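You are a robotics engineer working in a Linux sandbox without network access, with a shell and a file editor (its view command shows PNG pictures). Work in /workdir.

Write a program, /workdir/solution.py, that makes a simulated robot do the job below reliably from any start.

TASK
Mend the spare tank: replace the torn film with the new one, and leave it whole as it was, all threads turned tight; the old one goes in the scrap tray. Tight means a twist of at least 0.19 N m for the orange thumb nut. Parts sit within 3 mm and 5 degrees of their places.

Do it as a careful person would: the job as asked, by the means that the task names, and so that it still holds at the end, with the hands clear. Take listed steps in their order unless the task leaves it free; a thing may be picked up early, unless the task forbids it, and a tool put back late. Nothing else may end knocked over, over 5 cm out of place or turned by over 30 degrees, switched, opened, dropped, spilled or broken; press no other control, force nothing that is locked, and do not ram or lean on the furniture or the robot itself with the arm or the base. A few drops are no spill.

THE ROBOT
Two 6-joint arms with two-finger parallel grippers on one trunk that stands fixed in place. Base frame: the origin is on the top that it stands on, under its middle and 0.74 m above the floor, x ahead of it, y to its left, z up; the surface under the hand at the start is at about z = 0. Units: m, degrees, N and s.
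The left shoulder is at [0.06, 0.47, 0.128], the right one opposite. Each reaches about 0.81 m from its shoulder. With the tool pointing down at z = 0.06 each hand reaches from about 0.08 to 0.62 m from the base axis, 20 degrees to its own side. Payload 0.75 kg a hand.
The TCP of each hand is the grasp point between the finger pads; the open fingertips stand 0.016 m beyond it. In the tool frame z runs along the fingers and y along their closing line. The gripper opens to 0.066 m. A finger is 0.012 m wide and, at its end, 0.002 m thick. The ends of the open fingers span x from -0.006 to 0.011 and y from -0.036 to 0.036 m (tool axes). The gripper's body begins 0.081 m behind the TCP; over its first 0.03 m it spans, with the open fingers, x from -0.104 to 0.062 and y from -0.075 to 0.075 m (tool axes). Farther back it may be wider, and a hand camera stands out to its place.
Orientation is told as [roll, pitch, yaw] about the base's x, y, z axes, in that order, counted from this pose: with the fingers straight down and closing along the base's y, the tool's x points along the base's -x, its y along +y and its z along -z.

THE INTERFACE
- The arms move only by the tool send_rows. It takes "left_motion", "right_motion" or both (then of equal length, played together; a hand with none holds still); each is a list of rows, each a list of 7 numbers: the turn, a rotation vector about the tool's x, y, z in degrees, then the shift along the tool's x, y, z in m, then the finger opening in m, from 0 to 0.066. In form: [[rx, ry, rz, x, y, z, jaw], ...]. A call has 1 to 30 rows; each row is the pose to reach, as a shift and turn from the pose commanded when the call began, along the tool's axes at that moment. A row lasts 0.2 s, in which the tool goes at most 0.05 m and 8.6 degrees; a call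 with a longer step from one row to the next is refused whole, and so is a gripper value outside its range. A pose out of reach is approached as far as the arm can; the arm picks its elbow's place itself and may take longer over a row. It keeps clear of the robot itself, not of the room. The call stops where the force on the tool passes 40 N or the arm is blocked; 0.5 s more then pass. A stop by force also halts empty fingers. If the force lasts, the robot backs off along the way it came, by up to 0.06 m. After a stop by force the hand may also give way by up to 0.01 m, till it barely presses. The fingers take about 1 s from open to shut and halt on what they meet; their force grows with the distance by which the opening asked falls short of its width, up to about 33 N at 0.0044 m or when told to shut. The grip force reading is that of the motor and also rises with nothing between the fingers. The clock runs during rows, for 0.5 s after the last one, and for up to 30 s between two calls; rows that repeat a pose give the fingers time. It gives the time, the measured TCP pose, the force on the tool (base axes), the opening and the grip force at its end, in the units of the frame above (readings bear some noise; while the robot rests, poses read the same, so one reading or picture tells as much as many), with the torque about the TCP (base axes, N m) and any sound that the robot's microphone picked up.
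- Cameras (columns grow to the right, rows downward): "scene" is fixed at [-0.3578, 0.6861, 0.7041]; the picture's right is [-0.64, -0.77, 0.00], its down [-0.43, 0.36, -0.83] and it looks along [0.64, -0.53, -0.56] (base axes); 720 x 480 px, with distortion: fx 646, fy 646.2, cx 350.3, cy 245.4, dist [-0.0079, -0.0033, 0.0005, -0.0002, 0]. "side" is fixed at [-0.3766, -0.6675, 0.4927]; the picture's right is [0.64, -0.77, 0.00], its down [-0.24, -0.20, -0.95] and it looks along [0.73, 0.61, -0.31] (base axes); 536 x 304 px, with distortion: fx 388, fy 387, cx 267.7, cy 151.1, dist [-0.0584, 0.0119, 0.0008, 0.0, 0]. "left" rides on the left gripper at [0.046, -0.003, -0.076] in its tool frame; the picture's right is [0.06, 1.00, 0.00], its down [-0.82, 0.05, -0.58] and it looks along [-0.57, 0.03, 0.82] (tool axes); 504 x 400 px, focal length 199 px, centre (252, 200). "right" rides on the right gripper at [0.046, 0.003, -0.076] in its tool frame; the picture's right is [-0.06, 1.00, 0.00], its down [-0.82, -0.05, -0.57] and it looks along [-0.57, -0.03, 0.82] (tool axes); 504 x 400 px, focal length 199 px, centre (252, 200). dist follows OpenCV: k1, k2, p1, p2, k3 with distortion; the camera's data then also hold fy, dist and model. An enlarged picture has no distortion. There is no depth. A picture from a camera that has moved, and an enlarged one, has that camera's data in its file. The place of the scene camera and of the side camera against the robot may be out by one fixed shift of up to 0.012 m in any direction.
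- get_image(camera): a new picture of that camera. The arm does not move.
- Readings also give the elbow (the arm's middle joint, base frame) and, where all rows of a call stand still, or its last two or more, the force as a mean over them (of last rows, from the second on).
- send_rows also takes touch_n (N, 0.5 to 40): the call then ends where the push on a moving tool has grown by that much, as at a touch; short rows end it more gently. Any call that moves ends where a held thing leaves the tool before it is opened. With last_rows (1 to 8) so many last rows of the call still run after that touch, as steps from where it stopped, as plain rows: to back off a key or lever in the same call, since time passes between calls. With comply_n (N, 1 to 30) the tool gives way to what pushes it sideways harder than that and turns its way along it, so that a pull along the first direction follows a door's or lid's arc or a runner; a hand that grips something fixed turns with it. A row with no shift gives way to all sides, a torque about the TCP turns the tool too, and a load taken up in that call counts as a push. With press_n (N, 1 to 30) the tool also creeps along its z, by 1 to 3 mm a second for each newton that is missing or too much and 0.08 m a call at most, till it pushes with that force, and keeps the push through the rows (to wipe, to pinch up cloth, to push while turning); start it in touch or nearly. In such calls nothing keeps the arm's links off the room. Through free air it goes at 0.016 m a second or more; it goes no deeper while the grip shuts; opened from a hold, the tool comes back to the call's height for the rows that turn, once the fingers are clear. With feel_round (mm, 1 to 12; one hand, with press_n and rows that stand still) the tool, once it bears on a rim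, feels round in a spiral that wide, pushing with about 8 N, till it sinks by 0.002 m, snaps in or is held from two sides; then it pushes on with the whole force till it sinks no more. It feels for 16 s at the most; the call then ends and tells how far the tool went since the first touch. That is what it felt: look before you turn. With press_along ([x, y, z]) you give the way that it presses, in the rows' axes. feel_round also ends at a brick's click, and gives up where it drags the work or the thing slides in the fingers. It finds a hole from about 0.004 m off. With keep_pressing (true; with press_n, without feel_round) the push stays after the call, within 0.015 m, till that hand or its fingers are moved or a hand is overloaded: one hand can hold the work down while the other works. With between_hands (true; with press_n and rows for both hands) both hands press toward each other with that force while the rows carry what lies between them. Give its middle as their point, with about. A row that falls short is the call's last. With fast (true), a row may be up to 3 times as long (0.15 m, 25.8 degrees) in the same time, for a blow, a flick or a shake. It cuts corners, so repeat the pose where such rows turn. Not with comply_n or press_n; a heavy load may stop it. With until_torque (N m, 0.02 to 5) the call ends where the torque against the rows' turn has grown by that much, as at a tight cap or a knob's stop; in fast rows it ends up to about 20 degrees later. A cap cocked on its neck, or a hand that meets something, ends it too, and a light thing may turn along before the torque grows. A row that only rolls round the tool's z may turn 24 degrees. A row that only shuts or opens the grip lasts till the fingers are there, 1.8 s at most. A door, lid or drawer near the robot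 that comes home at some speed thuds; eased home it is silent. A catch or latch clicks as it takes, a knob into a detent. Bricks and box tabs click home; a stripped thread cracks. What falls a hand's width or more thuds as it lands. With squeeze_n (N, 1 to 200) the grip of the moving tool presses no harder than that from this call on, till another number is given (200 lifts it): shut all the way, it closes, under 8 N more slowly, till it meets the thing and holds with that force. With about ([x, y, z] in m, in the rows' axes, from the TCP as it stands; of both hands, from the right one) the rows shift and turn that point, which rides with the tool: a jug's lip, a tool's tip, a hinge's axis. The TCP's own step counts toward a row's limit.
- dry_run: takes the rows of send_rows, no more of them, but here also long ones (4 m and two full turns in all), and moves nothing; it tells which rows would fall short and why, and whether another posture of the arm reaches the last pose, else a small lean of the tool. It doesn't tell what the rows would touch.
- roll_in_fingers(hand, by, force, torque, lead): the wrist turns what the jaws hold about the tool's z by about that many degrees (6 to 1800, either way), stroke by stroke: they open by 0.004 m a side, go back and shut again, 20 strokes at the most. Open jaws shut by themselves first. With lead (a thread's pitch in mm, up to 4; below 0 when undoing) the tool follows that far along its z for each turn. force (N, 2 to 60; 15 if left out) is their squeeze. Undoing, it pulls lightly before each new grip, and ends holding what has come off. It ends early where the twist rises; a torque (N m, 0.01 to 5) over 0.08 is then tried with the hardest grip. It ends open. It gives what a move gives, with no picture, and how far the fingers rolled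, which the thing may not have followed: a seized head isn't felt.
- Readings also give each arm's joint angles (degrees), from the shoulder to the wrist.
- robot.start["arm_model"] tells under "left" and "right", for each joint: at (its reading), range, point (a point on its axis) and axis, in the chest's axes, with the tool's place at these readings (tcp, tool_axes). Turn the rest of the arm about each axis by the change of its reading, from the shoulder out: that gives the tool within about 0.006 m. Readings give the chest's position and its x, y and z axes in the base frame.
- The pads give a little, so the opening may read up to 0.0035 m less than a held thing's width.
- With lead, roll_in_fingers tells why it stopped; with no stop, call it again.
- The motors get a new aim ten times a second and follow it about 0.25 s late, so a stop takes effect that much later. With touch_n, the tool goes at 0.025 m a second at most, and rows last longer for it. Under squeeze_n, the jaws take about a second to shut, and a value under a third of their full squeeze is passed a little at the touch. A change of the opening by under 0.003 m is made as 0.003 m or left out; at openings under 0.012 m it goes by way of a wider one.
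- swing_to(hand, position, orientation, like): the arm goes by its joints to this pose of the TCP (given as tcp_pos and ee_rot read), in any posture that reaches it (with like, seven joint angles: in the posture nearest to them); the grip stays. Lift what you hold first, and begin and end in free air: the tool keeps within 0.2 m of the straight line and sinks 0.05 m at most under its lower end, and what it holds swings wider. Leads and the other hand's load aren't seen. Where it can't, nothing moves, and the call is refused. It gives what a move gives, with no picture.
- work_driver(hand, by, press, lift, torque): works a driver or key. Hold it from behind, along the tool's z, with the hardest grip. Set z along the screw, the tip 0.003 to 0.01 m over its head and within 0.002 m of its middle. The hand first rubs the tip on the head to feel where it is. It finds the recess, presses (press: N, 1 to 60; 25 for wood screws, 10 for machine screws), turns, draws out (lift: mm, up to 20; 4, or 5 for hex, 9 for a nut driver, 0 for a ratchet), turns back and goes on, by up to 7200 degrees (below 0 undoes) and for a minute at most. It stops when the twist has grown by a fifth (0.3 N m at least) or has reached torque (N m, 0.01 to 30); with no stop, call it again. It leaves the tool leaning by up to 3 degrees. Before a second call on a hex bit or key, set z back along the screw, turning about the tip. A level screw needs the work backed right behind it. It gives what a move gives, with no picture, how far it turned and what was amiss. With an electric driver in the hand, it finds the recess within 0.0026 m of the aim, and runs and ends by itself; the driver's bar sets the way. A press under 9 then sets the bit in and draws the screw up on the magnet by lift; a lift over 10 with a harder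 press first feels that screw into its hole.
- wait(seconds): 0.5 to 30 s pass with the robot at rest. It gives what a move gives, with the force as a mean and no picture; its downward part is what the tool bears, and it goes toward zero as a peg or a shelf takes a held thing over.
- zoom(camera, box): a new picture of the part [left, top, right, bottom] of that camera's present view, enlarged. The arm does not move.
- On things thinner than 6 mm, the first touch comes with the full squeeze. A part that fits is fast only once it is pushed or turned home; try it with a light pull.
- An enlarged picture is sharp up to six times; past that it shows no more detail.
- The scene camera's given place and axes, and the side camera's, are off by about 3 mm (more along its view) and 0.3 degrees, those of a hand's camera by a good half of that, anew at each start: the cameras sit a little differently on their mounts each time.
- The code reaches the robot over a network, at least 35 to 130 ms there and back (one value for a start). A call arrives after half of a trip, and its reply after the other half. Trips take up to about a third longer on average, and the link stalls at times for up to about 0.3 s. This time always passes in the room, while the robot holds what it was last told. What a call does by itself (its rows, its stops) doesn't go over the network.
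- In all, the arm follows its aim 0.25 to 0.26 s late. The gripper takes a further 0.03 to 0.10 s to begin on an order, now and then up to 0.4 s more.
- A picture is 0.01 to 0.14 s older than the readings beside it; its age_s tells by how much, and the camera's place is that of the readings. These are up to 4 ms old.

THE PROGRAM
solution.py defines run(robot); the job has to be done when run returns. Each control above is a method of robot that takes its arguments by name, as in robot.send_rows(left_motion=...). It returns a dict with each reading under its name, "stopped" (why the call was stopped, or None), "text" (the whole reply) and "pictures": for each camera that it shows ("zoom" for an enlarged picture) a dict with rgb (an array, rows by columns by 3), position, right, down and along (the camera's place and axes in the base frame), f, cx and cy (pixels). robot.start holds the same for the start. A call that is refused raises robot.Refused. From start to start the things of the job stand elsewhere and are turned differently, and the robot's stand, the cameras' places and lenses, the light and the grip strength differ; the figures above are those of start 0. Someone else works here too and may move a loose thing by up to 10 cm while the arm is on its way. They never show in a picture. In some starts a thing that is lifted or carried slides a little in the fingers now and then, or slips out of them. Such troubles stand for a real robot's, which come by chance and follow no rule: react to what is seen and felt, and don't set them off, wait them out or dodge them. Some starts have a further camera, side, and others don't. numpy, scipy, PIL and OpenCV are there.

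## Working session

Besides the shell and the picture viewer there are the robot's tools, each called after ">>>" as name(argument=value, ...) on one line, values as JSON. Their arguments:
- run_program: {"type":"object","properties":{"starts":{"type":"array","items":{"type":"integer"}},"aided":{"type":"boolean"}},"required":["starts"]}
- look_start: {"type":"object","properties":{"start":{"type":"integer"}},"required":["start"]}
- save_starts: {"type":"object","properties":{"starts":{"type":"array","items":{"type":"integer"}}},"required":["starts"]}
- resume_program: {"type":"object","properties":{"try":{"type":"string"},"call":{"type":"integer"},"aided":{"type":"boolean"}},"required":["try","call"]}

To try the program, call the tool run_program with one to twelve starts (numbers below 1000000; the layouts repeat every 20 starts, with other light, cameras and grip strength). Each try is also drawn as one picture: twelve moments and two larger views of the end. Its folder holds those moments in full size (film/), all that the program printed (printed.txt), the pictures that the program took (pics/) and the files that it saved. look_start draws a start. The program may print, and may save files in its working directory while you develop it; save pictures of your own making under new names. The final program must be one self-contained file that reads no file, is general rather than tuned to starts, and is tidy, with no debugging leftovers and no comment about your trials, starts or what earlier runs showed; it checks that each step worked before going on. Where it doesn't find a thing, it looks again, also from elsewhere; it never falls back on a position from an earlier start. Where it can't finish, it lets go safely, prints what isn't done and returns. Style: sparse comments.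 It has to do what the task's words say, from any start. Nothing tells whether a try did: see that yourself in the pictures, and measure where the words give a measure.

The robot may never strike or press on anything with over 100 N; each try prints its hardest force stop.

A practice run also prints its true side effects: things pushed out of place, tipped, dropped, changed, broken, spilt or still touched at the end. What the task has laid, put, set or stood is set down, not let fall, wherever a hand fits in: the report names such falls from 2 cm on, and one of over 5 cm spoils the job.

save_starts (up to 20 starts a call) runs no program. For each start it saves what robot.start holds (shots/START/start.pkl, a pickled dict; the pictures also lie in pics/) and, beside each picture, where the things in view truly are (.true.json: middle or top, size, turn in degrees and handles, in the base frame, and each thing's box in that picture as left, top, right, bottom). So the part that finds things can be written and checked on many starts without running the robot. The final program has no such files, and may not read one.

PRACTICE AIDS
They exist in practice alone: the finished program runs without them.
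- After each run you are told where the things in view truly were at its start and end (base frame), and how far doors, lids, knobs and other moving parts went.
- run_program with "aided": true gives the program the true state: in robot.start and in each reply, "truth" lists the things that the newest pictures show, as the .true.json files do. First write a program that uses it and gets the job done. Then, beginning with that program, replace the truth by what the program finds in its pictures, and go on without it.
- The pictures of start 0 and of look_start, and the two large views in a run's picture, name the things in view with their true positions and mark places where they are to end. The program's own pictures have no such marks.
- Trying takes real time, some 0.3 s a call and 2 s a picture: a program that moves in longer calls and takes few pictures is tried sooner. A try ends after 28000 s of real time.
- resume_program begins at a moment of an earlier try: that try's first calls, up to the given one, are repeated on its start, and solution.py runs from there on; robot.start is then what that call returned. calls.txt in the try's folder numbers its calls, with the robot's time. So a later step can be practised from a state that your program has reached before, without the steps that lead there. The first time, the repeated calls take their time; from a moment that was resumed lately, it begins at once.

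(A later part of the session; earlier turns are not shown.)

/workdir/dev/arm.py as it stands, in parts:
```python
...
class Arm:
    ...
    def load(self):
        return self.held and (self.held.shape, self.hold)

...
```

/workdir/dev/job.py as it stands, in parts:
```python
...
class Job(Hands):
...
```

```bash
cd /workdir; cat dev/bench.py dev/parts.py; sed -n 170,230p runs/034_start420/calls.txt | cut -c1-200; ls runs/034_start420/pics | grep png | tail -40
```

```text
# ---------------------------------------------------------------- seeing and getting about

HOVER, EMPTY = 0.092, 0.007
SEATED = (0.7, 0.7, 0.1, 0.05, 0.05, 0.4)
LYING = (4, 4, 0.5, 0.3, 0.3, 3)
STUDS = np.array([(sx * 0.0485, sy * 0.0755, 0.0) for sx, sy in CORNERS])


def hover(T):
    return T @ pose((0, 0, max(0.04, HOVER - T[2, 3]) / T[2, 2]))


def best_fits(view, part, guesses, doubt, reaches, around=()):
    """How well the part's edges fit the picture from each first guess, with its pose there; the best first."""
    found = []
    for T in guesses:
        trial = Part(part.name, part.shape, T, doubt)
        fit = Fit([view], [trial, *around], reaches)
        found.append((fit.count(trial) / max(FEWEST_EDGES[part.shape], fit.expected[0] + 8), fit.motion(0) @ T))
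    return sorted(found, key=SCORE, reverse=True)


def frame_pose(view, part, guesses):
    """The likeness and the pose of a film, the gasket or the rim, which may lie aslant."""
    doubt, reaches = (10, 10, 10, 6, 6, 4), (20, 12, 8, 4, 2, 1)
    best = best_fits(view, part, guesses, doubt, reaches)[0]
    if best[0] < 0.85:
        leans = [pose(rotation=turn(x=x, y=y)) for x, y in ((-14, 0), (14, 0), (0, -18), (0, 18))]
        leaned = [T @ lean for T in guesses for lean in leans]
        best = max(best, *best_fits(view, part, leaned, doubt, reaches), key=SCORE)
        nudged = [best[1] @ flat(x, y) for x, y in product((0, -0.012, 0.012), repeat=2)]
        best = max(best, *best_fits(view, part, nudged, doubt, reaches[2:]), key=SCORE)
    return best


def register(view, arm, parts, standing, fixed):
    """Fit the parts to a hand's picture, after a search for the standing ones; if these are fixed, the hand is off."""
    firsts = [{}]
    if standing:
        distance, doubt = norm(view.eye - standing[0].T[:3, 3]), np.sqrt(np.diag(arm.cov + standing[0].cov))
        span = min(0.045, 2.5 * np.hypot(doubt[:2].max() / 1000, np.radians(doubt[3:5].max()) * distance))
        if span > 0.004:
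            motion = search(view, parts, standing, span, max(0.002, span / 12), np.arange(-3, 4) * min(3.0, doubt[5]))
            firsts.append({arm if fixed else standing[0]: motion})
    reaches = (6, 4, 2, 1, 1) if firsts[1:] or arm.held else (3, 2, 1, 1)
    fit = max((Fit([view], parts, reaches, arm, first) for first in firsts), key=Fit.count)
    if arm.held and fit.share(arm.held) < 0.55:
        fit = max(fit, Fit([view], parts, (20, 12) + reaches, arm), key=Fit.count)
    if standing and not fixed and fit.share(*standing) < 0.7:
        found = fit.motion(parts.index(standing[0]))
        nudged = [{standing[0]: pose(turn(z=angle) @ (0.004, 0, 0)) @ found} for angle in range(0, 360, 60)]
        fit = max(fit, *(Fit([view], parts, (3, 2, 1, 1), arm, first) for first in nudged), key=Fit.count)
    return fit


class Failure(Exception):
    """A step could not be done."""


class Bench:
    """The things and where they are; the stops that hold the tank are the landmark for all cameras."""

    def __init__(self, robot):
        self.arms = [Arm(robot, 'left'), Arm(robot, 'right')]
        self.cameras = [Camera(robot, name) for name in ('scene', 'side') if name in robot.start['pictures']]
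        self.room, self.ready = Room(), []
        self.stops = Part('stops', STOPS, np.eye(4))
        self.plate = Part('plate', PLATE, np.eye(4), (0.5, 0.5, 0.02, 0.02, 0.02, 0.3))
        self.old = Part('torn film', OLD_FILM, flat(0, 0, 0.008), SEATED)
        self.gasket = Part('gasket', GASKET, flat(0, 0, 0.012), SEATED)
        self.rim = Part('rim', RIM, flat(0, 0, 0.015), SEATED)
        self.nuts = [Part('nut', NUT, flat(x, y, 0.035), (0.5, 0.5, 0.2, 0.1, 0.1, 0.1)) for x, y, _ in STUDS]
        self.new, self.tray = Part('new film', NEW_FILM, np.eye(4)), Part('tray', TRAY, np.eye(4))
        self.tank = [self.stops, self.plate, self.old, self.gasket, self.rim, *self.nuts]
        self.table, self.loose = Part('table', GROUND, np.eye(4)), []

    def nearest(self, T):
        return min(self.arms, key=lambda arm: norm(T[:2, 3] - arm.chain.points[0, :2]))

    def check(self, arm, stopped):
        if arm.held and arm.opening < EMPTY:
            raise Failure(f'the {arm.held.name} slipped out of the fingers')
        if stopped:
            raise Failure(f'the {arm.side} arm was stopped: {stopped}')

    def rise(self, arm):
        by = HOVER - arm.T[2, 3]
        if arm.held:
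            by = max(by, HOVER - 0.022 - arm.held.lowest())
        if by > 0.01:
            self.check(arm, arm.move(raised(arm.T, by), step=0.015))

    def travel(self, arm, goal, jaw=None):
        self.rise(arm)
        way = self.room.route(arm, goal)
        if not way:
            raise Failure(f'the {arm.side} arm has no clear way')
        for T in way:
            self.check(arm, arm.move(T, jaw))

    def park(self, arm):
        goal = down(0.2, arm.sign * 0.35, 0.23)
        if arm.miss(goal) > 0.03:
            self.travel(arm, goal)

    def use(self, arm):
        """Clear the other arm away; a hand's first look is at the tank, which shows how far its readings are off."""
        self.park(self.arms[arm is self.arms[0]])
        if arm not in self.ready:
            self.ready.append(arm)
            for height in (0.2, 0.13):
                self.travel(arm, self.stops.T @ down(0.01, arm.sign * 0.07, height), WIDE)
                if not self.sight(arm, *self.tank):
                    raise Failure(f'the {arm.side} hand does not see the tank')
                self.room.add_table(arm.look())
            if not arm.calibrated:
                arm.calibrate()

    def sight(self, arm, *sought, box=None, least=0.33):
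        """Look with the hand's camera and fit all that it should see; tells whether the sought things show there."""
        view, standing = arm.look(box), [p for p in sought if p is not arm.held]
        loose = [p for p in self.loose if p in sought or p is arm.held or norm((p.T - sought[0].T)[:3, 3]) < 0.08]
        if arm.held:
            axes = block_diag(arm.T[:3, :3], arm.T[:3, :3])
            arm.held.cov = axes @ np.diag(np.square(GRIPS[arm.held.shape].play)) @ axes.T
        at_tank = bool(standing) and standing[0] in self.tank
        fit = register(view, arm, self.tank + loose, standing, at_tank)
        # The glossy rim shows some edges wherever it is laid, so alone it counts only if it fits closely.
        marks = [p for p in self.tank if p is not self.rim]
        if fit.share(*marks) < 0.15 and at_tank:
            arm.cov = arm.cov + np.diag([200, 200, 16, 1, 1, 4])
            fit = max(fit, register(view, arm, self.tank + loose, self.tank, True), key=Fit.count)
            by_rim = self.rim in self.tank and fit.count(self.rim) > 100 and fit.share(self.rim) > 0.65
            if fit.share(*marks) < 0.25 and not by_rim:
                return False
        elif fit.share(*marks) < 0.15 and fit.count(*self.tank):
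            fit = register(view, arm, loose, standing, False)
        seen = fit.count(*sought) >= 20 and fit.share(*sought) > (0.42 if fit.count(*sought) < 100 else least)
        if seen:
            fit.accept()
        return seen

    def lookouts(self, near):
        """Pictures from above the table, the nearest to the given pose first."""
        poses = [down(x, y, 0.29) for x in (0.36, 0.2) for y in (-0.45, -0.2, 0.2, 0.45)]
        poses += [down(0.06, s * 0.24, 0.29, -s * 90) for s in (-1, 1)] + [down(0.44, s * 0.35, 0.27) for s in (-1, 1)]
        for T in sorted(poses, key=lambda T: norm((T - near)[:2, 3])):
            arm = self.nearest(T)
            if not any(a.held for a in self.arms) and self.room.ease(arm, [T]) > 0.01 and self.room.route(arm, T):
                self.park(self.arms[arm is self.arms[0]])
                self.travel(arm, T, WIDE)
                view = arm.look()
                self.room.add_table(view)
                yield view

    def survey(self):
        """Find the tank, the leaflet and the bare table."""
        for arm in self.arms:
            x, y, z = arm.T[:3, 3]
            self.check(arm, arm.move(down(min(x, 0.2), y, max(z, 0.25))))
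            self.park(arm)
            arm.calibrate()
        views = {camera: [camera.first, camera.look()] for camera in self.cameras}
        fixed = [view for pair in views.values() for view in pair]
        bodies = [(p.shape, p.T) for p in self.tank]
        for view in chain(fixed, self.lookouts(flat(0.25, 0))):
            score, T = spot([view], bodies, [ORANGE, RED, YELLOW], (0.25, 0), (0.3, 0.35), range(-30, 31, 6), 1)[0]
            if score > 0.42:
                break
        else:
            raise Failure('the tank was not found')
        arm = self.nearest(T)
        self.shift(T)
        arm.cov[:2, :2], arm.cov[5, 5] = np.eye(2) * 300, 16
        self.use(arm)
        back = flat(*(arm.raw - arm.T)[:2, 3])
        self.shift(back)
        arm.correct(back)
        for camera, pair in views.items():
            first = {camera: search(pair[0], self.tank, self.tank, 0.04, 0.003)}
            fit = Fit(pair[:1], self.tank, (8, 4, 3), camera, first)
            if fit.share(*self.tank) > 0.4:
                camera.correct(inv(fit.motion(-1)))
                for view in pair:
                    view.move(camera.motion)
        for view in fixed:
            self.room.add_table(view)
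        self.find_leaflet(fixed)

    def shift(self, motion):
        for part in self.tank:
            part.T = motion @ part.T

    def disturb(self):
        """Allow for the play of the tank in its stops and of its layers on the studs."""
        for part in self.tank[1:]:
            part.loosen((0.6, 0.6, 0, 0, 0, 0.4))

    def find_leaflet(self, views):
        foot, more = [(LEAFLET_FOOT, np.eye(4))], self.lookouts(self.stops.T @ flat(0.2, 0))
        for _ in range(4):
            score, T = spot(views, foot, [WHITE], (0.4, 0), (0.25, 0.3), range(-20, 21, 2), 1, True)[0]
            trials = [Part('leaflet', LEAFLET, T @ flat(0, dy) @ LEAFLET_SLOPE, (15, 25, 0.1, 0.1, 0.1, 3))
                      for dy in (0, -0.04, 0.04, -0.08, 0.08)]
            fit = max((Fit(views, [trial], (25, 12, 6, 3)) for trial in trials), key=lambda fit: fit.matched[0])
            if score > 0.15 and fit.share(*fit.parts) > 0.35:
                leaflet = fit.parts[0]
                leaflet.T = fit.motion(0) @ leaflet.T
                self.room.leaflet = leaflet
                table_end = PLAN[0, :, 0][self.room.bare.sum(0) > 25].max(initial=0)
                self.room.wall = max(leaflet.T[0, 3] + 0.2, table_end + 0.01)
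                return
            views = views + list(islice(more, 2))

    def others(self, part):
        return [p for p in self.tank + self.loose if p is not part]

    def candidates(self, view, part, near, within, floors=(0.0,)):
        """Places in the picture that may be the part, the likeliest first: [(likeness, pose), ...]."""
        for thing in (self.room.leaflet, *(arm.held for arm in self.arms)):
            if thing:
                view.hide(thing.shape, thing.T)
        body, colour = [(part.shape, np.eye(4))], COLOURS[part.shape]
        if part.shape is NUT:
            for twin in self.others(part):
                if twin.shape is NUT:
                    view.hide(NUT, twin.T)
            return [(score, T) for score, T in spot([view], body, [colour], near, within, [0]) if score > 0.25]
        spots, found = [], []
        if part is self.tray:
            view.hide(KEEP_CLEAR, self.stops.T)
            spots += [(score - 0.35, T) for score, T in spot_lip(view, TRAY, near, within)]
        for floor in floors:
            spots += spot([view], body, [colour], near, within, range(-90, 90, 6), 2, colour >= BLACK, floor)
        for score, T in spots:
            if score > 0.17:
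                likeness, T = best_fits(view, part, [T], (10, 10, 5, 2, 2, 4), (25, 15, 8, 4, 2))[0]
                found.append((likeness * min(1, 2 * score), T))
        return sorted(found, key=SCORE, reverse=True)

    def find(self, part):
        """Look for a loose thing, in the fixed cameras and then from above, and make sure of it from close by."""
        known = part in self.loose
        if known and self.confirm(part, part.T):
            return
        at_hand = [camera.look() for camera in self.cameras] + [arm.look() for arm in self.arms]
        tried = []
        for views in chain([at_hand], ([view] for view in self.lookouts(part.T))):
            found = [c for view in views for c in self.candidates(view, part, (0.2, 0), (0.45, 0.68))
                     if self.room.on_table(part.shape, c[1])]
            found.sort(key=lambda c: known * norm((c[1] - part.T)[:2, 3]) - c[0])
            for likeness, T in found[:3]:
                if likeness > 0.2 and sum(norm((T - other)[:2, 3]) < 0.04 for other in tried) < 1 + (likeness > 0.5):
                    tried.append(T)
                    if self.confirm(part, T):
                        self.loose += [part] * (not known)
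                        return
        raise Failure(f'the {part.name} was not found')

    def go_over(self, T, height, about_face):
        """Bring a hand's camera over a place, with the least turn or facing the other way; gives that arm, or None."""
        arm = next((arm for arm in self.arms if arm.held), self.nearest(T))
        least = tool_yaw(arm.T) + wrap(yaw_of(T) - tool_yaw(arm.T), 180)
        yaws = least + np.array((180, 90, 270, 0) if about_face else (0, 180, 90, 270))
        # A frame in the hand hides one half of the picture.
        shifts = [(0.04, by * np.sign(arm.hold[1, 3])) for by in (0.14, 0.07, 0)] if arm.held else [(0.012, 0)]
        for shift, yaw, z in product(shifts + [(0.08, 0), (0.14, 0)], yaws, (height, 0.29)):
            goal = down(*T[:2, 3], z, yaw) @ flat(*shift)
            if self.room.ease(arm, [goal], arm.load) > 0.015:
                self.use(arm)
                if self.room.route(arm, goal):
                    self.travel(arm, goal, None if arm.held else WIDE)
                    return arm
        return None

    def confirm(self, part, T):
        """Look from above for the part near a pose, and take its pose in all six ways from there."""
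        nut = part.shape is NUT
        height, sure = (0.27, 0.59) if part is self.tray else (0.22, 0.46)
        floors = (0.0,) if part is self.tray or part not in self.loose else (0.0, 0.022, 0.045)
        likeness, about_face = 0.0, False
        for _ in range(4):
            arm = self.go_over(T, height, about_face)
            if not arm:
                break
            if norm((T - self.stops.T)[:2, 3]) < 0.22:
                self.sight(arm, *self.tank)
            view, before = arm.look(), T
            if not arm.held:
                self.room.add_table(view)
            found = self.candidates(view, part, T[:2, 3], (0.14, 0.14), floors)
            if not found and about_face:
                return False
            # Glare can wash a thing out, but not from both sides.
            about_face = not found
            if about_face:
                continue
            T = found[0][1]
            if nut and height > 0.2:
                T, height = flat(*self.nut_guesses(view, part, T)[0][:2, 3]), 0.115
                continue
            if nut:
                middle = np.clip(view.project(apply(T, KNOB)), 42, view.size - 43)
                likeness, T = self.nut_pose(arm.look(np.r_[middle - 42, middle + 42]), part, T)
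            elif part is self.tray:
                guesses = [T @ flat(x, y) for _, T in found[:2] for x, y in product((0, -0.02, 0.02), repeat=2)]
                likeness, T = best_fits(view, part, guesses, (10, 10, 3, 1, 1, 4), (15, 8, 4, 2))[0]
            else:
                likeness, T = frame_pose(view, part, [T for _, T in found[:2]])
            if likeness > 0.7 or norm((T - before)[:2, 3]) < 0.02 and not 0.25 < likeness < sure:
                break
            about_face = likeness < sure
        if likeness > sure:
            part.set(T @ flat(0, 0, 0, 180 * (abs(wrap(yaw_of(T) - yaw_of(part.T))) > 90)), (3, 3, 3, 2, 2, 2))
        return likeness > sure

    def nut_guesses(self, view, nut, T):
        """The ways in which a nut can rest on whatever lies in its line of sight."""
        ray = apply(T, KNOB) - view.eye
        bodies = [(p.shape, p.T) for p in self.others(nut) + [self.table]]
        guesses = []
        for tilt, step in ((0, 360), (180, 360), (34, 45), (90, 20)):
            eye = view.eye - apply(nut_resting(tilt), KNOB)
            foot = eye + cast(eye, ray[None], bodies)[0][0] * ray
            guesses += [flat(*foot, yaw) @ nut_resting(tilt) for yaw in range(0, 360, step)]
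        return guesses

    def nut_pose(self, view, nut, T):
        """The likeness and the pose of a nut in a close-up."""
        orange = colour_scores(view.smooth)[..., ORANGE]
        pixels, knob = np.indices(orange.shape)[::-1].transpose(1, 2, 0), apply(T, KNOB)
        middle, depth = view.project(knob), view.depth(knob)
        for _ in range(4):
            weight = orange * (np.linalg.norm(pixels - middle, axis=2) < 0.018 * view.f / depth) + 1e-9
            middle = (pixels * weight[..., None]).sum((0, 1)) / weight.sum()
        guesses = self.nut_guesses(view, nut, pose(view.eye + depth * view.rays(middle) - KNOB))
        found = best_fits(view, nut, guesses, (5, 5, 4, 6, 6, 15), (5, 3, 2))
        around = [Part(p.name, p.shape, p.T) for p in self.others(nut) if norm((p.T - T)[:2, 3]) < 0.13]
        likeness, T = best_fits(view, nut, [T for _, T in found[:5]], (3, 3, 2, 4, 4, 10), (2, 2, 1, 1), around)[0]
        return likeness * all(norm((p.T - T)[:3, 3]) > 0.018 for p in around if p.shape is NUT), T


# ---------------------------------------------------------------- the things (mm; x across the tank, y along it)

OUTER, INNER = (56, 83), (41, 68)
CORNERS = [(-1, -1), (1, -1), (1, 1), (-1, 1)]


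def film_shape(colour):
    shape = Shape().frame(OUTER, INNER, (0, 4), colour).box((-41, 41), (-68, 68), (1.5, 2), SHEET)
    for s in (-1, 1):
        shape.box((-15, 15), (s * 87, s * 99), (0, 20), colour, 1.5).box((-15, 15), (s * 83, s * 88), (0, 4), colour)
    return shape


OLD_FILM, NEW_FILM = film_shape(YELLOW), film_shape(GREEN)
GASKET = Shape().frame(OUTER, INNER, (0, 3), RED)
RIM = Shape().frame(OUTER, INNER, (0, 19.99), BLACK).frame(OUTER, INNER, (19.99, 20), GLOSSY, 0.004)
NUT = Shape().cylinder(0, 0, 13.3, (5, 15), ORANGE).cylinder(0, 0, 6, (0, 5), ORANGE)
NUT.cylinder(0, 0, 3.2, (-0.01, 15.01), STEEL)
PLATE = Shape().frame(OUTER, INNER, (7.99, 8), STEEL)
STOPS = Shape()
for sx, sy in CORNERS:
    PLATE.cylinder(sx * 48.5, sy * 75.5, 3, (8, 47.3), STEEL).cylinder(sx * 48.5, sy * 75.5, 2.2, (47.3, 48), STEEL)
    RIM.cylinder(sx * 48.5, sy * 75.5, 4, (20, 20.01), BLACK)
    STOPS.box((sx * 28, sx * 72.5), (sy * 83.7, sy * 99.4), (0, 7), WHITE, 1.0)
    STOPS.box((sx * 56.7, sx * 72.5), (sy * 50, sy * 84.7), (0, 7), WHITE, 1.0)
for sx in (-1, 1):
    GASKET.box((sx * 60, sx * 72), (-15, 15), (0, 18), RED, 1.5).box((sx * 56, sx * 61), (-15, 15), (0, 3), RED)
TRAY = Shape().frame((90, 130), (86, 126), (0, 30), GREY).box((-88, 88), (-128, 128), (0, 4), GREY)
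TRAY.edges = Shape().box((-90, 90), (-130, 130), (0, 30), GREY, spacing=0.004).edges
LEAFLET = Shape().box((0, 305), (-210, 210), (-2, 0), WHITE, spacing=0.005)
LEAFLET_FOOT = Shape().box((0, 30), (-210, 210), (0, 2), WHITE, spacing=0.02)
LEAFLET_SLOPE = pose(rotation=turn(y=-60.2))
KEEP_CLEAR = Shape().box((-90, 90), (-120, 120), (0, 50), OTHER, spacing=0.05)
GROUND = Shape().box((-2000, 2000), (-2000, 2000), (-10, 0), TABLE, spacing=9)
COLOURS = {OLD_FILM: YELLOW, NEW_FILM: GREEN, GASKET: RED, RIM: GLOSSY, NUT: ORANGE, TRAY: GREY}
FEWEST_EDGES = {OLD_FILM: 300, NEW_FILM: 300, GASKET: 300, RIM: 300, NUT: 70, TRAY: 170}
SYMMETRY = {OLD_FILM: (0, 180), NEW_FILM: (0, 180), NUT: range(0, 360, 45)}

# How each thing is taken: the tool's poses on it, the opening before and in the grip, and its play there (tool axes).
Grip = namedtuple('Grip', 'holds jaw width play')
FILM_GRIP = Grip([down(0, s * 0.093, 0.022, yaw) for s in (-1, 1) for yaw in (0, 180)],
                 0.028, 0.012, (2, 0.3, 2, 2, 3, 0.7))
GRIPS = {
    OLD_FILM: FILM_GRIP,
    NEW_FILM: FILM_GRIP,
    GASKET: FILM_GRIP._replace(holds=[down(s * 0.066, 0, 0.021, yaw) for s in (-1, 1) for yaw in (-90, 90)]),
    RIM: Grip([down(sx * 0.0485, sy * 0.026, 0.021, -90 * sy) for sx, sy in CORNERS],
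              0.03, 0.015, (2, 0.4, 2, 3, 3, 0.7)),
    NUT: Grip([down(0, 0, 0.019, yaw) for yaw in range(0, 360, 30)], 0.04, 0.026, (2, 0.3, 1.5, 0.7, 3, 0.1)),
}
KNOB = np.array([0, 0, 0.01])


def nut_resting(tilt):
    """A nut on the table with its top leaning toward x and its knob's middle over the origin."""
    s, c = np.sin(np.radians(tilt)), np.cos(np.radians(tilt))
    return pose((0, 0, max(0.0133 * s + 0.005 * abs(c), 0.006 * s + 0.01 * c)), turn(y=tilt)) @ pose(-KNOB)
170 440.4 s send_rows
171 440.5 s get_image
172 442.4 s send_rows
173 442.5 s get_image
174 444.4 s send_rows
175 444.5 s get_image
176 446.4 s send_rows
177 446.4 s get_image
178 448.7 s send_rows
179 448.8 s get_image
180 451.1 s send_rows
181 451.1 s get_image
182 453.0 s send_rows
183 453.1 s get_image
184 455.0 s send_rows
185 455.1 s get_image
186 457.0 s send_rows
187 457.1 s get_image
188 459.6 s send_rows
189 459.7 s get_image
190 462.5 s send_rows
191 463.8 s send_rows
192 465.1 s send_rows
193 466.5 s send_rows
194 467.7 s send_rows
195 468.9 s send_rows
196 470.4 s send_rows
197 475.3 s send_rows
198 475.4 s get_image
199 476.4 s get_image
200 480.8 s send_rows
201 480.9 s get_image
202 483.3 s send_rows
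203 483.4 s get_image
204 488.0 s send_rows
205 488.1 s get_image
206 492.7 s send_rows
207 494.9 s send_rows
208 495.0 s get_image
209 497.5 s send_rows
210 497.6 s get_image
211 500.4 s send_rows
212 503.2 s send_rows
213 503.3 s get_image
214 506.4 s send_rows
215 510.8 s send_rows
216 510.9 s get_image
217 515.7 s send_rows
218 518.1 s send_rows
219 518.2 s get_image
220 520.9 s send_rows
221 523.7 s send_rows
222 523.8 s get_image
223 526.1 s send_rows
224 526.2 s get_image
225 529.0 s send_rows
114_right.png
120_right.png
126_left.png
129_left.png
147_zoom.png
150_left.png
153_left.png
159_left.png
162_left.png
167_left.png
183_zoom.png
187_left.png
190_left.png
195_left.png
198_left.png
200_left.png
205_left.png
207_left.png
209_left.png
211_left.png
213_left.png
215_left.png
217_left.png
219_left.png
221_left.png
223_left.png
226_left.png
228_left.png
237_left.png
238_left.png
240_left.png
243_left.png
245_left.png
248_right.png
250_right.png
253_left.png
257_right.png
260_left.png
263_right.png
265_right.png
```

```bash
cd /workdir; cat dev/mk.py dev/mont.py; python3 dev/mk.py 034_start420 200_left 205_left 207_left 209_left 211_left 213_left 215_left 217_left 219_left 221_left 223_left 226_left 228_left 237_left 238_left 240_left; sed -n 160,171p runs/034_start420/calls.txt; cat dev/debug.py; cat dev/build.sh
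```

```text
import sys,cv2,numpy as np,glob
d=glob.glob('/workdir/runs/%s*'%sys.argv[1])[0]
ims=[]
for n in sys.argv[2:]:
    im=cv2.imread(d+'/pics/'+n+'.png'); k=min(504/im.shape[1],400/im.shape[0]); im=cv2.resize(im,None,fx=k,fy=k); im=cv2.copyMakeBorder(im,0,400-im.shape[0],0,504-im.shape[1],0)
    cv2.putText(im,n,(5,392),0,.6,(0,255,255),2); ims.append(im)
n=min(3,len(ims)); ims+=[ims[0]*0]*(-len(ims)%n)
cv2.imwrite('/tmp/a.jpg',np.vstack([np.hstack(ims[k:k+n]) for k in range(0,len(ims),n)]))
import sys,cv2,numpy as np,glob
def mont(files,out,cols=3,w=600,label=True):
    ims=[]
    for f in files:
        im=cv2.imread(f) if isinstance(f,str) else f
        h=int(w*0.8); s=min(w/im.shape[1],h/im.shape[0])
        im=cv2.resize(im,None,fx=s,fy=s,interpolation=cv2.INTER_AREA if s<1 else cv2.INTER_CUBIC)
        c=np.zeros((h,w,3),np.uint8); c[:im.shape[0],:im.shape[1]]=im[:h,:w]
        if label and isinstance(f,str): cv2.putText(c,f.split('/')[-1][:-4],(4,16),0,0.5,(0,255,255),1)
        ims.append(c)
    while len(ims)%cols: ims.append(np.zeros_like(ims[0]))
    cv2.imwrite(out,np.vstack([np.hstack(ims[i:i+cols]) for i in range(0,len(ims),cols)]))
if __name__=='__main__':
    mont(sys.argv[4:],sys.argv[1],int(sys.argv[2]),int(sys.argv[3]))
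160 428.0 s send_rows
161 428.1 s get_image
162 430.4 s send_rows
163 430.4 s get_image
164 433.1 s send_rows
165 434.5 s send_rows
166 436.6 s send_rows
167 436.6 s get_image
168 438.5 s send_rows
169 438.6 s get_image
170 440.4 s send_rows
171 440.5 s get_image


# ======== development hooks ========
import re, pickle, os, time, traceback, inspect
np.set_printoptions(precision=4, suppress=True, linewidth=170)
_LOG = []
_state = dict(n=0, fits=0, t=0, truth={})
def L(*a):
    with open('log.txt', 'a') as f: print(re.sub(r' +', ' ', ' '.join(map(str, ('[%d %.0fs]' % (_state['n'], _state['t']), *a)))).replace('[ ', '[').replace(', ', ' '), file=f)
def P6(T): return '(%.1f %.1f %.1f|%.1f %.1f %.1f)' % (*(T[:3, 3] * 1000), *Rotation.from_matrix(T[:3, :3] if T[2, 2] > 0 else T[:3, :3] @ DOWN).as_euler('xyz', degrees=True))
def draw(view, bodies, s=1.5, edges=None):
    im = cv2.resize(np.clip(view.rgb * 1.2, 0, 255).astype(np.uint8)[..., ::-1], None, fx=s, fy=s, interpolation=cv2.INTER_CUBIC)
    cs, _ = cv2.findContours(cv2.resize(view.hidden, None, fx=s, fy=s, interpolation=cv2.INTER_NEAREST), cv2.RETR_LIST, cv2.CHAIN_APPROX_NONE)
    cv2.drawContours(im, cs, -1, (255, 255, 0), 1)
    if not bodies: return im
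    P, N, a, b, o = (edges or outline)(view, bodies)
    if len(P) == 0: return im
    px = view.project(P); tol = max(1, .4e-3 * view.f / np.median(view.depth(P))); seen, q = find_edges(view, P, N, a, b, round(2 * tol))
    for p, e, qq in zip(px, seen, q):
        cv2.circle(im, tuple(((p + .5) * s * 16 - 8).astype(int)), 16, (0, 255, 0) if qq > .25 and norm(p - e) < tol else (255, 0, 255), -1, cv2.LINE_AA, 4)
    return im
_Fit = Fit
_FITS = []
_view_init = View.__init__
def _vi(self, picture): _view_init(self, picture); self.call = _state['n']
View.__init__ = _vi
class Fit(_Fit):
    def __init__(self, views, parts, *a, **kw):
        _Fit.__init__(self, views, parts, *a, **kw)
        if 'edges' not in kw and getattr(views[0], 'call', None):
            v = views[0]; names = {id(s): n for n, s in globals().items() if isinstance(s, Shape)}
            _FITS.append(dict(call=v.call, eye=v.eye, axes=v.axes, hidden=cv2.imencode('.png', v.hidden)[1], parts=[(p.name, names[id(p.shape)], p.T.copy(), p.cov.copy(), h) for p, h in zip(self.parts, self.held)], arm=self.arm and (self.arm.T, self.arm.cov), reaches=a[0], first={self.movers.index(k): M for k, M in (a[2] if len(a) > 2 else {}).items()}, x=self.x, matched=self.matched, expected=self.expected, who=inspect.stack(0)[1].function))
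        _state['fits'] += 1
        who = '<'.join(f.function for f in inspect.stack(0)[1:3])
        name = 'f%04d_%03d' % (_state['n'], _state['fits'])
        L('fit', name, who, ' '.join('%s %d/%d' % (p.name[:4], m, e) + (' ' + P6(self.motion(i) @ p.T) if e and (np.abs(self.x[i]).max() > .25 or self.held[i]) else '') for i, (p, m, e) in enumerate(zip(self.parts, self.matched, self.expected)) if e), 'arm', self.x[-1].round(2) if self.arm else '')
        if DRAW and not (who.endswith("nut_pose") and len(a[0]) == 3):
            ims = [draw(v, [(p.shape, self.apparent(i) @ p.T) for i, p in enumerate(self.parts)], edges=kw.get('edges')) for v in views]
            h = max(i.shape[0] for i in ims)
            cv2.imwrite(name + '.jpg', np.hstack([cv2.copyMakeBorder(i, 0, h - i.shape[0], 0, 0, cv2.BORDER_CONSTANT) for i in ims]), [cv2.IMWRITE_JPEG_QUALITY, 85])
DRAW = False
def _enc(o):
    out = {k: v for k, v in o.items() if k != 'pictures'}
    out['pictures'] = {c: dict(p, rgb=cv2.imencode('.png', p['rgb'])[1]) for c, p in o.get('pictures', {}).items()}
    return out
def _dec(o):
    return dict(o, pictures={c: dict(p, rgb=cv2.imdecode(p['rgb'], 1)) for c, p in o['pictures'].items()})
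def _truth(o):
    new = {}
    for t in o.get('truth') or []: new.setdefault(t['name'], []).append(t)
    for n, ts in new.items():
        text = ' '.join('(%.0f %.0f %.0f y%.0f t%.0f)' % (*(np.array(t['centre']) * 1000), t['yaw'], t['tilt']) for t in ts if 'centre' in t)
        if text != _state['truth'].get(n, (0, 0))[1]: L('   TRUTH', n, text)
        _state['truth'][n] = ts, text
class _Spy:
    def __init__(self, robot):
        self._r = robot; self.start = robot.start; self.Refused = robot.Refused; self._old = []
        if RESUME:
            old, start = pickle.load(open('/workdir/runs/%s/log.pkl' % RESUME[0], 'rb'))
            self._old = old[:RESUME[1]]; self.start = _dec(start)
            if len(RESUME) > 2:
                _LOG.extend(self._old); _state['n'] = len(self._old)
                self.start = dict(self.start, **{k: v for k, v in robot.start.items() if k.startswith(('left', 'right', 'truth'))})
    def __getattr__(self, name):
        def call(**kw):
            global DRAW
            _state['n'] += 1
            DRAW = _state['n'] >= len(self._old) or DRAW_ALL
            if _state['n'] <= len(self._old):
                oname, okw, o = self._old[_state['n'] - 1]
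                assert oname == name and ('left_motion' in kw) == ('left_motion' in okw), ('replay diverged', _state['n'], name, oname)
                o = _dec(o); kw = okw
            else:
                try: o = getattr(self._r, name)(**kw)
                except self._r.Refused as e:
                    L('REFUSED', name, str(e)[:300], kw); raise
            _state['t'] = o.get('time_s', _state['t'])
            _LOG.append((name, kw, _enc(o)))
            if name not in ('get_image', 'zoom'):
                side = kw.get('hand') or ('left' if 'left_motion' in kw else 'right')
                extra = [l for l in o['text'].split('\n') if not l.startswith(('left', 'right', 'chest', 'time_s'))]
                opts = {k: v for k, v in kw.items() if not k.endswith('_motion') and k != 'hand'}
                if side + '_tcp_pos' in o:
                    L(name[:4], side[0], len(kw.get(side + '_motion', [])), opts or '', (np.array(o[side + '_tcp_pos']) * 1000).round(1), o[side + '_ee_rot'], 'F', o[side + '_ft_force'], 'Tz', o[side + '_wrist_torque'][2], 'op %.1f' % (o[side + '_opening'] * 1000), o[side + '_grip_force'], (o["stopped"] or "")[8:17].replace("in ", "STOP "), " | ".join(e[:200] for e in extra if not e.startswith("stopped")), (o["stopped"] or "").split(": ")[-1][:0 if "as was asked" in (o["stopped"] or "") else 90], '<'.join([f.function for f in inspect.stack(0)[2:7] if f.function not in ('follow', 'move')][:2]))
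                else: L(name, o['text'][:300])
            _truth(o)
            return o
        return call
def truth(name): return _state['truth'][name][0]
_run = run
def run(robot):
    spy = _Spy(robot)
    _truth(spy.start)
    t0 = time.time(); __import__("warnings").simplefilter("ignore")
    try: _run(spy)
    except Exception:
        L(traceback.format_exc()); print(traceback.format_exc().strip().split('\n')[-1][:200])
    finally:
        L('real time %.0f, cpu %.0f' % (time.time() - t0, time.process_time()))
        pickle.dump((_LOG, _enc(spy.start)), open('log.pkl', 'wb')); pickle.dump(_FITS, open('fits.pkl', 'wb'))
DRAW_ALL = False
#!/bin/bash
# [RESUME="'dir',n"] build.sh main.py : dev build with hooks
cd /workdir/dev; cat vision.py parts.py hand.py arm.py room.py bench.py job.py "$@" debug.py > ../solution.py; echo "RESUME = ($RESUME)" >> ../solution.py; python3 -m py_compile ../solution.py
```

View /tmp/a.jpg

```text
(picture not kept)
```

```bash
cd /workdir; python3 - <<'E'
import json,numpy as np
from scipy.spatial.transform import Rotation as R
d='runs/034_start420/pics/'
axes=np.array([[0.0595,0.9982,0],[-0.8165,0.0487,-0.575],[-0.574,0.034,0.818]])
M=R.from_matrix(axes.T).as_matrix()
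for n in '198 200 205 207 209 211 213 215 217 219 221 223 226 228'.split():
    j=json.load(open(d+n+'_left.json'))
    C=np.array([j['right'],j['down'],j['along']]).T
    T=C@M.T; p=np.array(j['position'])-T@np.array([0.046,-0.003,-0.076])
    print(n,(p*1000).round(1),R.from_matrix(T@np.diag([-1,1,-1])).as_euler('xyz',degrees=True).round(1), T[:,2].round(3))
E
cat dev/t27.py; cat dev/exp13.py; cat dev/lg.sh
cat > dev/exp14.py <<'E'


_steps = Job.steps
Job.steps = lambda self: _steps(self)[:3] + _steps(self)[-1:]
E
dev/build.sh exp14.py
```

```text
198 [193.5  87.5  89.3] [  1.1   1.1 -86.8] [ 0.018  0.02  -1.   ]
200 [193.4  86.4  61.7] [  1.1   0.9 -86.8] [ 0.018  0.017 -1.   ]
205 [192.8  88.   36.4] [  0.4   1.2 -86.6] [ 0.005  0.022 -1.   ]
207 [192.1  87.9  36.4] [  0.7   1.4 -86.6] [ 0.011  0.025 -1.   ]
209 [192.2  87.8  40.6] [  0.8   1.2 -86.9] [ 0.014  0.021 -1.   ]
211 [191.8  88.6  43.8] [  1.3   0.5 -86.9] [ 0.022  0.009 -1.   ]
213 [191.6  88.4  47.7] [  2.   -0.8 -86.9] [ 0.035 -0.011 -0.999]
215 [191.4  88.5  53.3] [  2.4  -4.  -86.9] [ 0.046 -0.067 -0.997]
217 [191.4  89.4  54.8] [  2.   -5.6 -86.9] [ 0.041 -0.096 -0.995]
219 [190.8  90.7  57.1] [  2.3  -7.7 -86.8] [ 0.048 -0.131 -0.99 ]
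221 [190.   92.9  60.4] [  3.3  -8.1 -86.6] [ 0.066 -0.137 -0.988]
223 [191.1  93.7  64.8] [  3.   -8.4 -86.5] [ 0.062 -0.143 -0.988]
226 [188.   93.4  70.7] [  3.3  -8.4 -86.1] [ 0.068 -0.142 -0.988]
228 [191.2  94.7  75.8] [  3.2  -7.9 -85.9] [ 0.066 -0.134 -0.989]
import re,glob,sys,collections
C=collections.Counter()
for d in sorted(sum((glob.glob('/workdir/runs/%s_*'%r) for r in sys.argv[1:]),[])):
    try: lines=open(d+'/log.txt').read().split('\n')
    except OSError: continue
    cur=None; seq=[]; z0=None
    for l in lines:
        m=re.match(r'\[(\d+) (\d+)s\] +(.*)',l)
        if not m: continue
        t=m[3]
        if t.startswith('CARRY'): cur=t.split()[1]
        if not t.startswith('send'): continue
        z=float(re.search(r'\[\S+ \S+ (\S+) ?\] \[',t)[1]); f=re.search(r' F \[(\S+) (\S+) (\S+)\]',t); F=sum(float(v)**2 for v in f.groups())**.5
        if 'slide<' in t: seq.append((round(z-z0,1),round(F),'STOP' in t))
        elif seq:
            C[cur,len(seq)]+=1
            if sum(abs(s[0])<1 for s in seq)>=2 or max(s[1] for s in seq)>12: print(d[-12:],m[1],cur,' '.join('%s/%d%s'%(a,b,'s'*c) for a,b,c in seq))
            seq=[]
        z0=z
print(sorted(C.items()))


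# drill: the tray is not where it is remembered
_steps0 = Job.steps
def _steps(self):
    def spoil():
        rng = np.random.default_rng(int(abs(self.arms[0].raw[0, 3]) * 1e7))
        a = rng.uniform(0, 2 * np.pi)
        L('TRAY WAS', P6(self.tray.T))
        self.tray.T = self.tray.T @ flat(0.09 * np.cos(a), 0.09 * np.sin(a), 0, rng.uniform(-25, 25))
        L('TRAY NOW', P6(self.tray.T))
    s = _steps0(self)
    return s[:4] + [('spoil', spoil), s[4]]
Job.steps = _steps
#!/bin/bash
# lg.sh run from to [width]
awk -F'[][ ]' -v a=$2 -v b=$3 '/^\[/ && $2>=a && $2<=b' /workdir/runs/$1*/log.txt | sed -e "s/{'touch_n': \([0-9]*\)}/t\1/; s/{'until_torque': \([0-9.]*\)}/u\1/; s/orange thumb //; s/fit f[0-9]*_/f/; s/-0\.0\([ |)]\)/0\1/g; s/ 0\.0\([ |)]\)/ 0\1/g" | cut -c1-${4:-230}
```

>>> run_program(starts=[420], aided=true)

```text
start 420: the program ran to its end; ended at 512 s after 199 calls; force stops 0; side effects: none; picture: runs/035_start420/film.png
truly, at the start (base frame, m): new film middle [0.47, -0.322, 0.01], turned 95.0 degrees; red gasket middle [0.24, 0.06, 0.021], turned -90.0 degrees; black tank rim middle [0.24, 0.06, 0.025], turned -90.0 degrees; orange thumb nut middle [0.191, 0.136, 0.042], turned -90.0 degrees; orange thumb nut middle [0.191, -0.015, 0.042], turned -90.0 degrees; orange thumb nut middle [0.288, 0.136, 0.042], turned -90.0 degrees; orange thumb nut middle [0.288, -0.015, 0.042], turned -90.0 degrees; torn film middle [0.24, 0.06, 0.018], turned -90.0 degrees; scrap top [0.365, 0.43, 0.004], turned -90.0 degrees; leaflet middle [0.449, 0.053, 0.133], turned -87.0 degrees; wooden rest middle [0.35, -0.28, 0.004], turned -90.0 degrees; steel bottom plate middle [0.24, 0.06, 0.024], turned -90.0 degrees; scrap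 tray middle [0.365, 0.43, 0.015], turned -90.0 degrees
truly, at the end (base frame, m): new film middle [0.47, -0.322, 0.01], turned 95.0 degrees; red gasket middle [0.239, 0.062, 0.021], turned -90.0 degrees; black tank rim middle [0.04, 0.177, 0.01], turned -90.0 degrees; orange thumb nut middle [0.191, 0.234, 0.008], turned -118.0 degrees; orange thumb nut middle [0.193, -0.112, 0.008], turned -91.0 degrees; orange thumb nut middle [0.265, 0.234, 0.008], turned -90.0 degrees; orange thumb nut middle [0.289, -0.11, 0.008], turned -133.0 degrees; torn film middle [0.239, 0.062, 0.018], turned -90.0 degrees; scrap top [0.365, 0.43, 0.004], turned -90.0 degrees; wooden rest middle [0.35, -0.28, 0.004], turned -90.0 degrees; scrap tray middle [0.365, 0.43, 0.015], turned -90.0 degrees; steel bottom plate middle [0.24, 0.061, 0.024], turned -90.0 degrees; leaflet middle [0.449, 0.053, 0.133], turned -87.0 degrees
The tank is mended and the torn film lies in the scrap tray.
```

```bash
cd /workdir; grep -n "CARRY rim" runs/035_start420/log.txt; n=$(grep "CARRY rim" runs/035_start420/log.txt | sed 's/^\[\([0-9]*\).*/\1/'); dev/lg.sh 035_start420 $n $((n+32)) 260; python3 dev/t27.py 022 023 024 029 030 032 033 | tail -30
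```

```text
336:[167 463s] CARRY rim left -0.035325166059854696 (195.3 86.7 35.9|-0.0 -0.0 -89.9)
[167 463s] f100 <genexpr><register stop 16/54 torn 29/61 gask 5/38 rim 89/137 nut 66/72 nut 64/81 (195.4 233.8 0|0 0 45.0) arm [0.2 -0.69 0.24 -0.09 0.15 -0.08]
[167 463s] f101 <genexpr><register stop 16/54 torn 29/61 gask 5/38 rim 89/137 nut 66/72 nut 64/81 (195.4 233.8 0|0 0 45.0) arm [0.2 -0.69 0.24 -0.09 0.15 -0.08]
[167 463s] STEP taking the rim off
[167 463s] CARRY rim left -0.035325166059854696 (195.3 86.7 35.9|0 0 -89.9)
[168 465s] send l 5 [195.2 232.6 91.8] [0.9 1.0 -140.4] F [0.7 0.1 -1.6] Tz 0.01 op 39.8 0 rise<travel
[169 468s] send l 12 [194.2 88.4 88.6] [0.8 1.1 -87.0] F [-0.9 2.5 -1.1] Tz -0.04 op 29.6 0.1 travel<close_in
[170 468s] f102 <genexpr><register stop 125/133 plat 50/70 torn 61/74 gask 35/44 rim 306/451 arm [0.41 -1.38 -0.45 0.21 -0.21 0.23]
[170 468s] f103 <genexpr><register stop 125/133 plat 50/70 torn 61/74 gask 35/44 rim 306/451 arm [0.41 -1.38 -0.45 0.21 -0.21 0.23]
[171 471s] send l 4 [194.2 86.8 62.1] [1.3 0.9 -87.0] F [0.6 0.1 1.5] Tz -0.06 op 29.6 0.1 settle<close_in
[172 471s] f104 <genexpr><register stop 94/104 plat 48/58 torn 43/93 gask 56/79 rim 283/412 arm [-0.04 -0.09 -0.07 -0.03 0.11 -0.13]
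[173 474s] send l 9 t5 [194.5 87.4 35.3] [1.3 0.5 -87.1] F [0.2 -0.4 0.7] Tz 0.02 op 29.6 0.1 lower<approach
[174 475s] send l 2 [193.9 88. 34.6] [0.9 0.7 -87.2] F [0.4 -0.2 2.4] Tz 0.06 op 14.4 32.9 grip<take
[174 475s] TRUTH red gasket (240 61 21 y-90 t0)
[174 475s] TRUTH black tank rim (240 61 25 y-90 t0)
[174 475s] TRUTH torn film (240 61 18 y-90 t0)
[175 477s] send l 5 t8 [193.7 88.9 37.2] [0.4 1.3 -87.2] F [0.1 -1.9 -5.6] Tz -0.06 op 14.4 33.1 slide<take
[175 477s] TRUTH red gasket (239 62 21 y-90 t0)
[175 477s] TRUTH black tank rim (239 61 27 y-90 t1)
[175 477s] TRUTH torn film (239 62 18 y-90 t0)
[175 477s] TRUTH steel bottom plate (240 61 24 y-90 t0)
[176 477s] f105 <genexpr><register stop 47/52 plat 27/51 torn 16/48 gask 34/54 rim 232/343 (243.4 62.1 16.5|0.6 0.8 0.1) arm [-0.04 -0.11 -0.12 -0.06 0.16 0.02]
[177 479s] send l 5 t8 [193.1 88.8 40.6] [0.9 1.2 -87.3] F [1.4 -3.1 -5.8] Tz -0.02 op 14.4 33.3 slide<take
[177 479s] TRUTH black tank rim (239 61 30 y-90 t1)
[178 479s] f106 <genexpr><register stop 53/57 plat 23/48 torn 7/49 gask 28/46 rim 174/323 (243.3 62.0 21.1|0.8 -0.4 -0.1) arm [0.13 -0. 0.08 -0.04 0.03 -0.02]
[178 479s] f107 register<sight stop 51/57 plat 23/48 torn 17/59 gask 27/46 rim 174/323 (243.3 62.0 21.1|0.8 -0.4 -0.1) arm [0.12 0.01 0.05 -0.03 0.04 -0.03]
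[179 482s] send l 5 t8 [194.4 87.6 48.2] [0.6 0.7 -87.1] F [0.2 -1.6 -5.2] Tz 0.02 op 14.4 32.7 slide<take
[179 482s] TRUTH black tank rim (240 60 38 y-90 t1)
[180 482s] f108 <genexpr><register stop 49/54 plat 9/12 torn 16/58 gask 35/52 rim 274/358 (244.2 60.8 27.8|0.3 0.6 0.1) arm [-0.19 0.01 0.13 0.01 0.04 0.02]
[181 484s] send l 5 t8 [193.7 88.1 54.4] [0.7 0.7 -87.0] F [1.7 -0.2 -5.7] Tz -0.05 op 14.4 33.1 slide<take
[181 484s] TRUTH black tank rim (239 61 44 y-90 t1)
[182 484s] f109 <genexpr><register stop 64/67 torn 12/49 gask 58/81 rim 275/381 (243.8 61.4 34.0|0.3 0.6 0.2) arm [0.45 0.3 0.22 -0.01 0.02 0.04]
[183 487s] send l 5 t8 [193.9 88.2 62.4] [1.2 0.1 -86.9] F [1.2 -1.3 -4.5] Tz -0.04 op 14.4 32.5 slide<take
[183 487s] TRUTH black tank rim (240 61 53 y-90 t0)
[184 487s] f110 <genexpr><register stop 80/82 torn 13/30 gask 40/52 (243.2 60.8 12.0|0.0 0 0.4) rim 315/382 (243.7 61.0 42.5|-0.3 -0.1 0.3) arm [-0.07 -0.12 0.28 -0.03 -0.01 0.03]
[185 489s] send l 5 t8 [193.6 89.1 69.8] [1.2 0.5 -87.2] F [-0.2 0.3 -5.3] Tz 0.03 op 14.4 33.1 slide<take
[185 489s] TRUTH black tank rim (239 62 60 y-90 t0)
[186 489s] f111 <genexpr><register stop 91/94 torn 15/17 (243.4 61.3 8.0|0.0 0 0.3) gask 31/42 rim 330/384 (243.4 61.9 49.3|0.0 -0.1 0) arm [0.3 -0.19 0.02 -0.03 -0.06 -0.01]
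[187 491s] send l 5 t8 [193.4 89.6 76.9] [1.3 0.5 -87.3] F [-0.1 -0.6 -5.2] Tz -0.01 op 14.4 33.2 slide<take
[187 491s] TRUTH black tank rim (239 62 67 y-90 t0)
[188 491s] f112 <genexpr><register stop 103/106 torn 23/25 (243.3 61.9 8.0|0.0 0 0.3) gask 38/52 (243.3 61.3 12.0|0.0 0 0.5) rim 324/389 (242.8 62.5 56.4|0 -0.3 -0.1) arm [-0.23 0.02 0.06 0.02 -0.01 0.04]
[189 493s] send l 4 [193.4 90.6 91.7] [1.3 0.6 -87.2] F [-0.8 0.7 -5.0] Tz 0.02 op 14.4 33.3 rise<travel
[189 493s] TRUTH black tank rim (239 63 82 y-90 t0)
[190 496s] send l 10 [-6.1 204. 93.8] [1.1 -0.4 -87.1] F [0.1 -2.5 -3.9] Tz -0.02 op 14.4 33.4 travel<set_down
[190 496s] TRUTH black tank rim (38 178 83 y-90 t1)
[191 496s] f113 <genexpr><register plat 1/46 torn 17/50 gask 42/50 rim 303/390 (43.6 176.4 73.0|-0.2 0.3 0) arm [1.22 -0.24 0.65 0.24 -0. -0.14]
[192 498s] send l 7 [-1.6 203.4 31.3] [1.7 0.3 -87.0] F [-0.9 -1.3 -1.7] Tz 0.01 op 14.4 33.5 settle<set_down
[192 498s] TRUTH black tank rim (43 177 21 y-90 t1)
[193 499s] send l 3 [-3.6 204. 34.4] [1.3 0 -87.4] F [-1.0 -1.3 -6.9] Tz 0 op 14.4 32.5 settle<set_down
[193 499s] TRUTH black tank rim (41 177 24 y-90 t0)
[194 502s] send l 7 t5 [-4.6 203.2 20.5] [1.4 0.1 -87.6] F [1.3 -0.1 0.2] Tz 0.03 op 14.4 32.8 STOP row 7 lower<set_down
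[194 502s] TRUTH black tank rim (40 177 10 y-90 t0)
[195 503s] send l 2 [-4.3 203.7 20.5] [1.6 0.2 -87.5] F [0.7 -0.7 -0.3] Tz -0.02 op 29.6 0 grip<release
[196 505s] send l 6 [-5.4 202.4 59.5] [1.4 -0.3 -87.7] F [0.2 -0.1 -2.5] Tz -0.02 op 29.6 0.1 release<set_down
[197 505s] f114 <genexpr><register stop 0/11 rim 456/540 arm [0.32 -0.08 -0.99 -0.18 0.02 -0.02]
[197 505s] f115 <genexpr><register stop 0/11 rim 456/540 arm [0.32 -0.08 -0.99 -0.18 0.02 -0.02]
[197 505s] STEP clearing the hands
[198 507s] send l 5 [-5.7 201.2 92.5] [1.3 -0.7 -87.7] F [0.6 -0.6 -2.1] Tz 0 op 29.6 0 rise<travel
[199 512s] send l 19 [201.3 350.8 228.1] [1.5 -0.7 3.1] F [-0.2 0.3 -1.2] Tz 0 op 29.6 0.1 travel<park
[199 512s] real time 714 cpu 54
29_start5324 451 gasket -4.0/1s -1.7/3s 0.0/10 -0.5/21 -0.5/26 -0.2/29 -0.6/31 -0.3/36 0.2/3s 0.0/11 -0.2/23 -0.1/27
030_start310 199 rim 2.3/2s 0.2/7 2.3/13 4.7/12 4.3/12 5.8/12 7.3/12 8.4/11 7.0/10
[(('gasket', 1), 70), (('gasket', 2), 13), (('gasket', 6), 1), (('gasket', 12), 1), (('new', 1), 34), (('new', 2), 1), (('nut', 1), 195), (('nut', 2), 15), (('nut', 7), 1), (('rim', 2), 1), (('rim', 3), 28), (('rim', 4), 6), (('rim', 6), 3), (('rim', 7), 24), (('rim', 8), 17), (('rim', 9), 3), (('rim', 10), 1), (('torn', 1), 46), (('torn', 2), 4)]
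```

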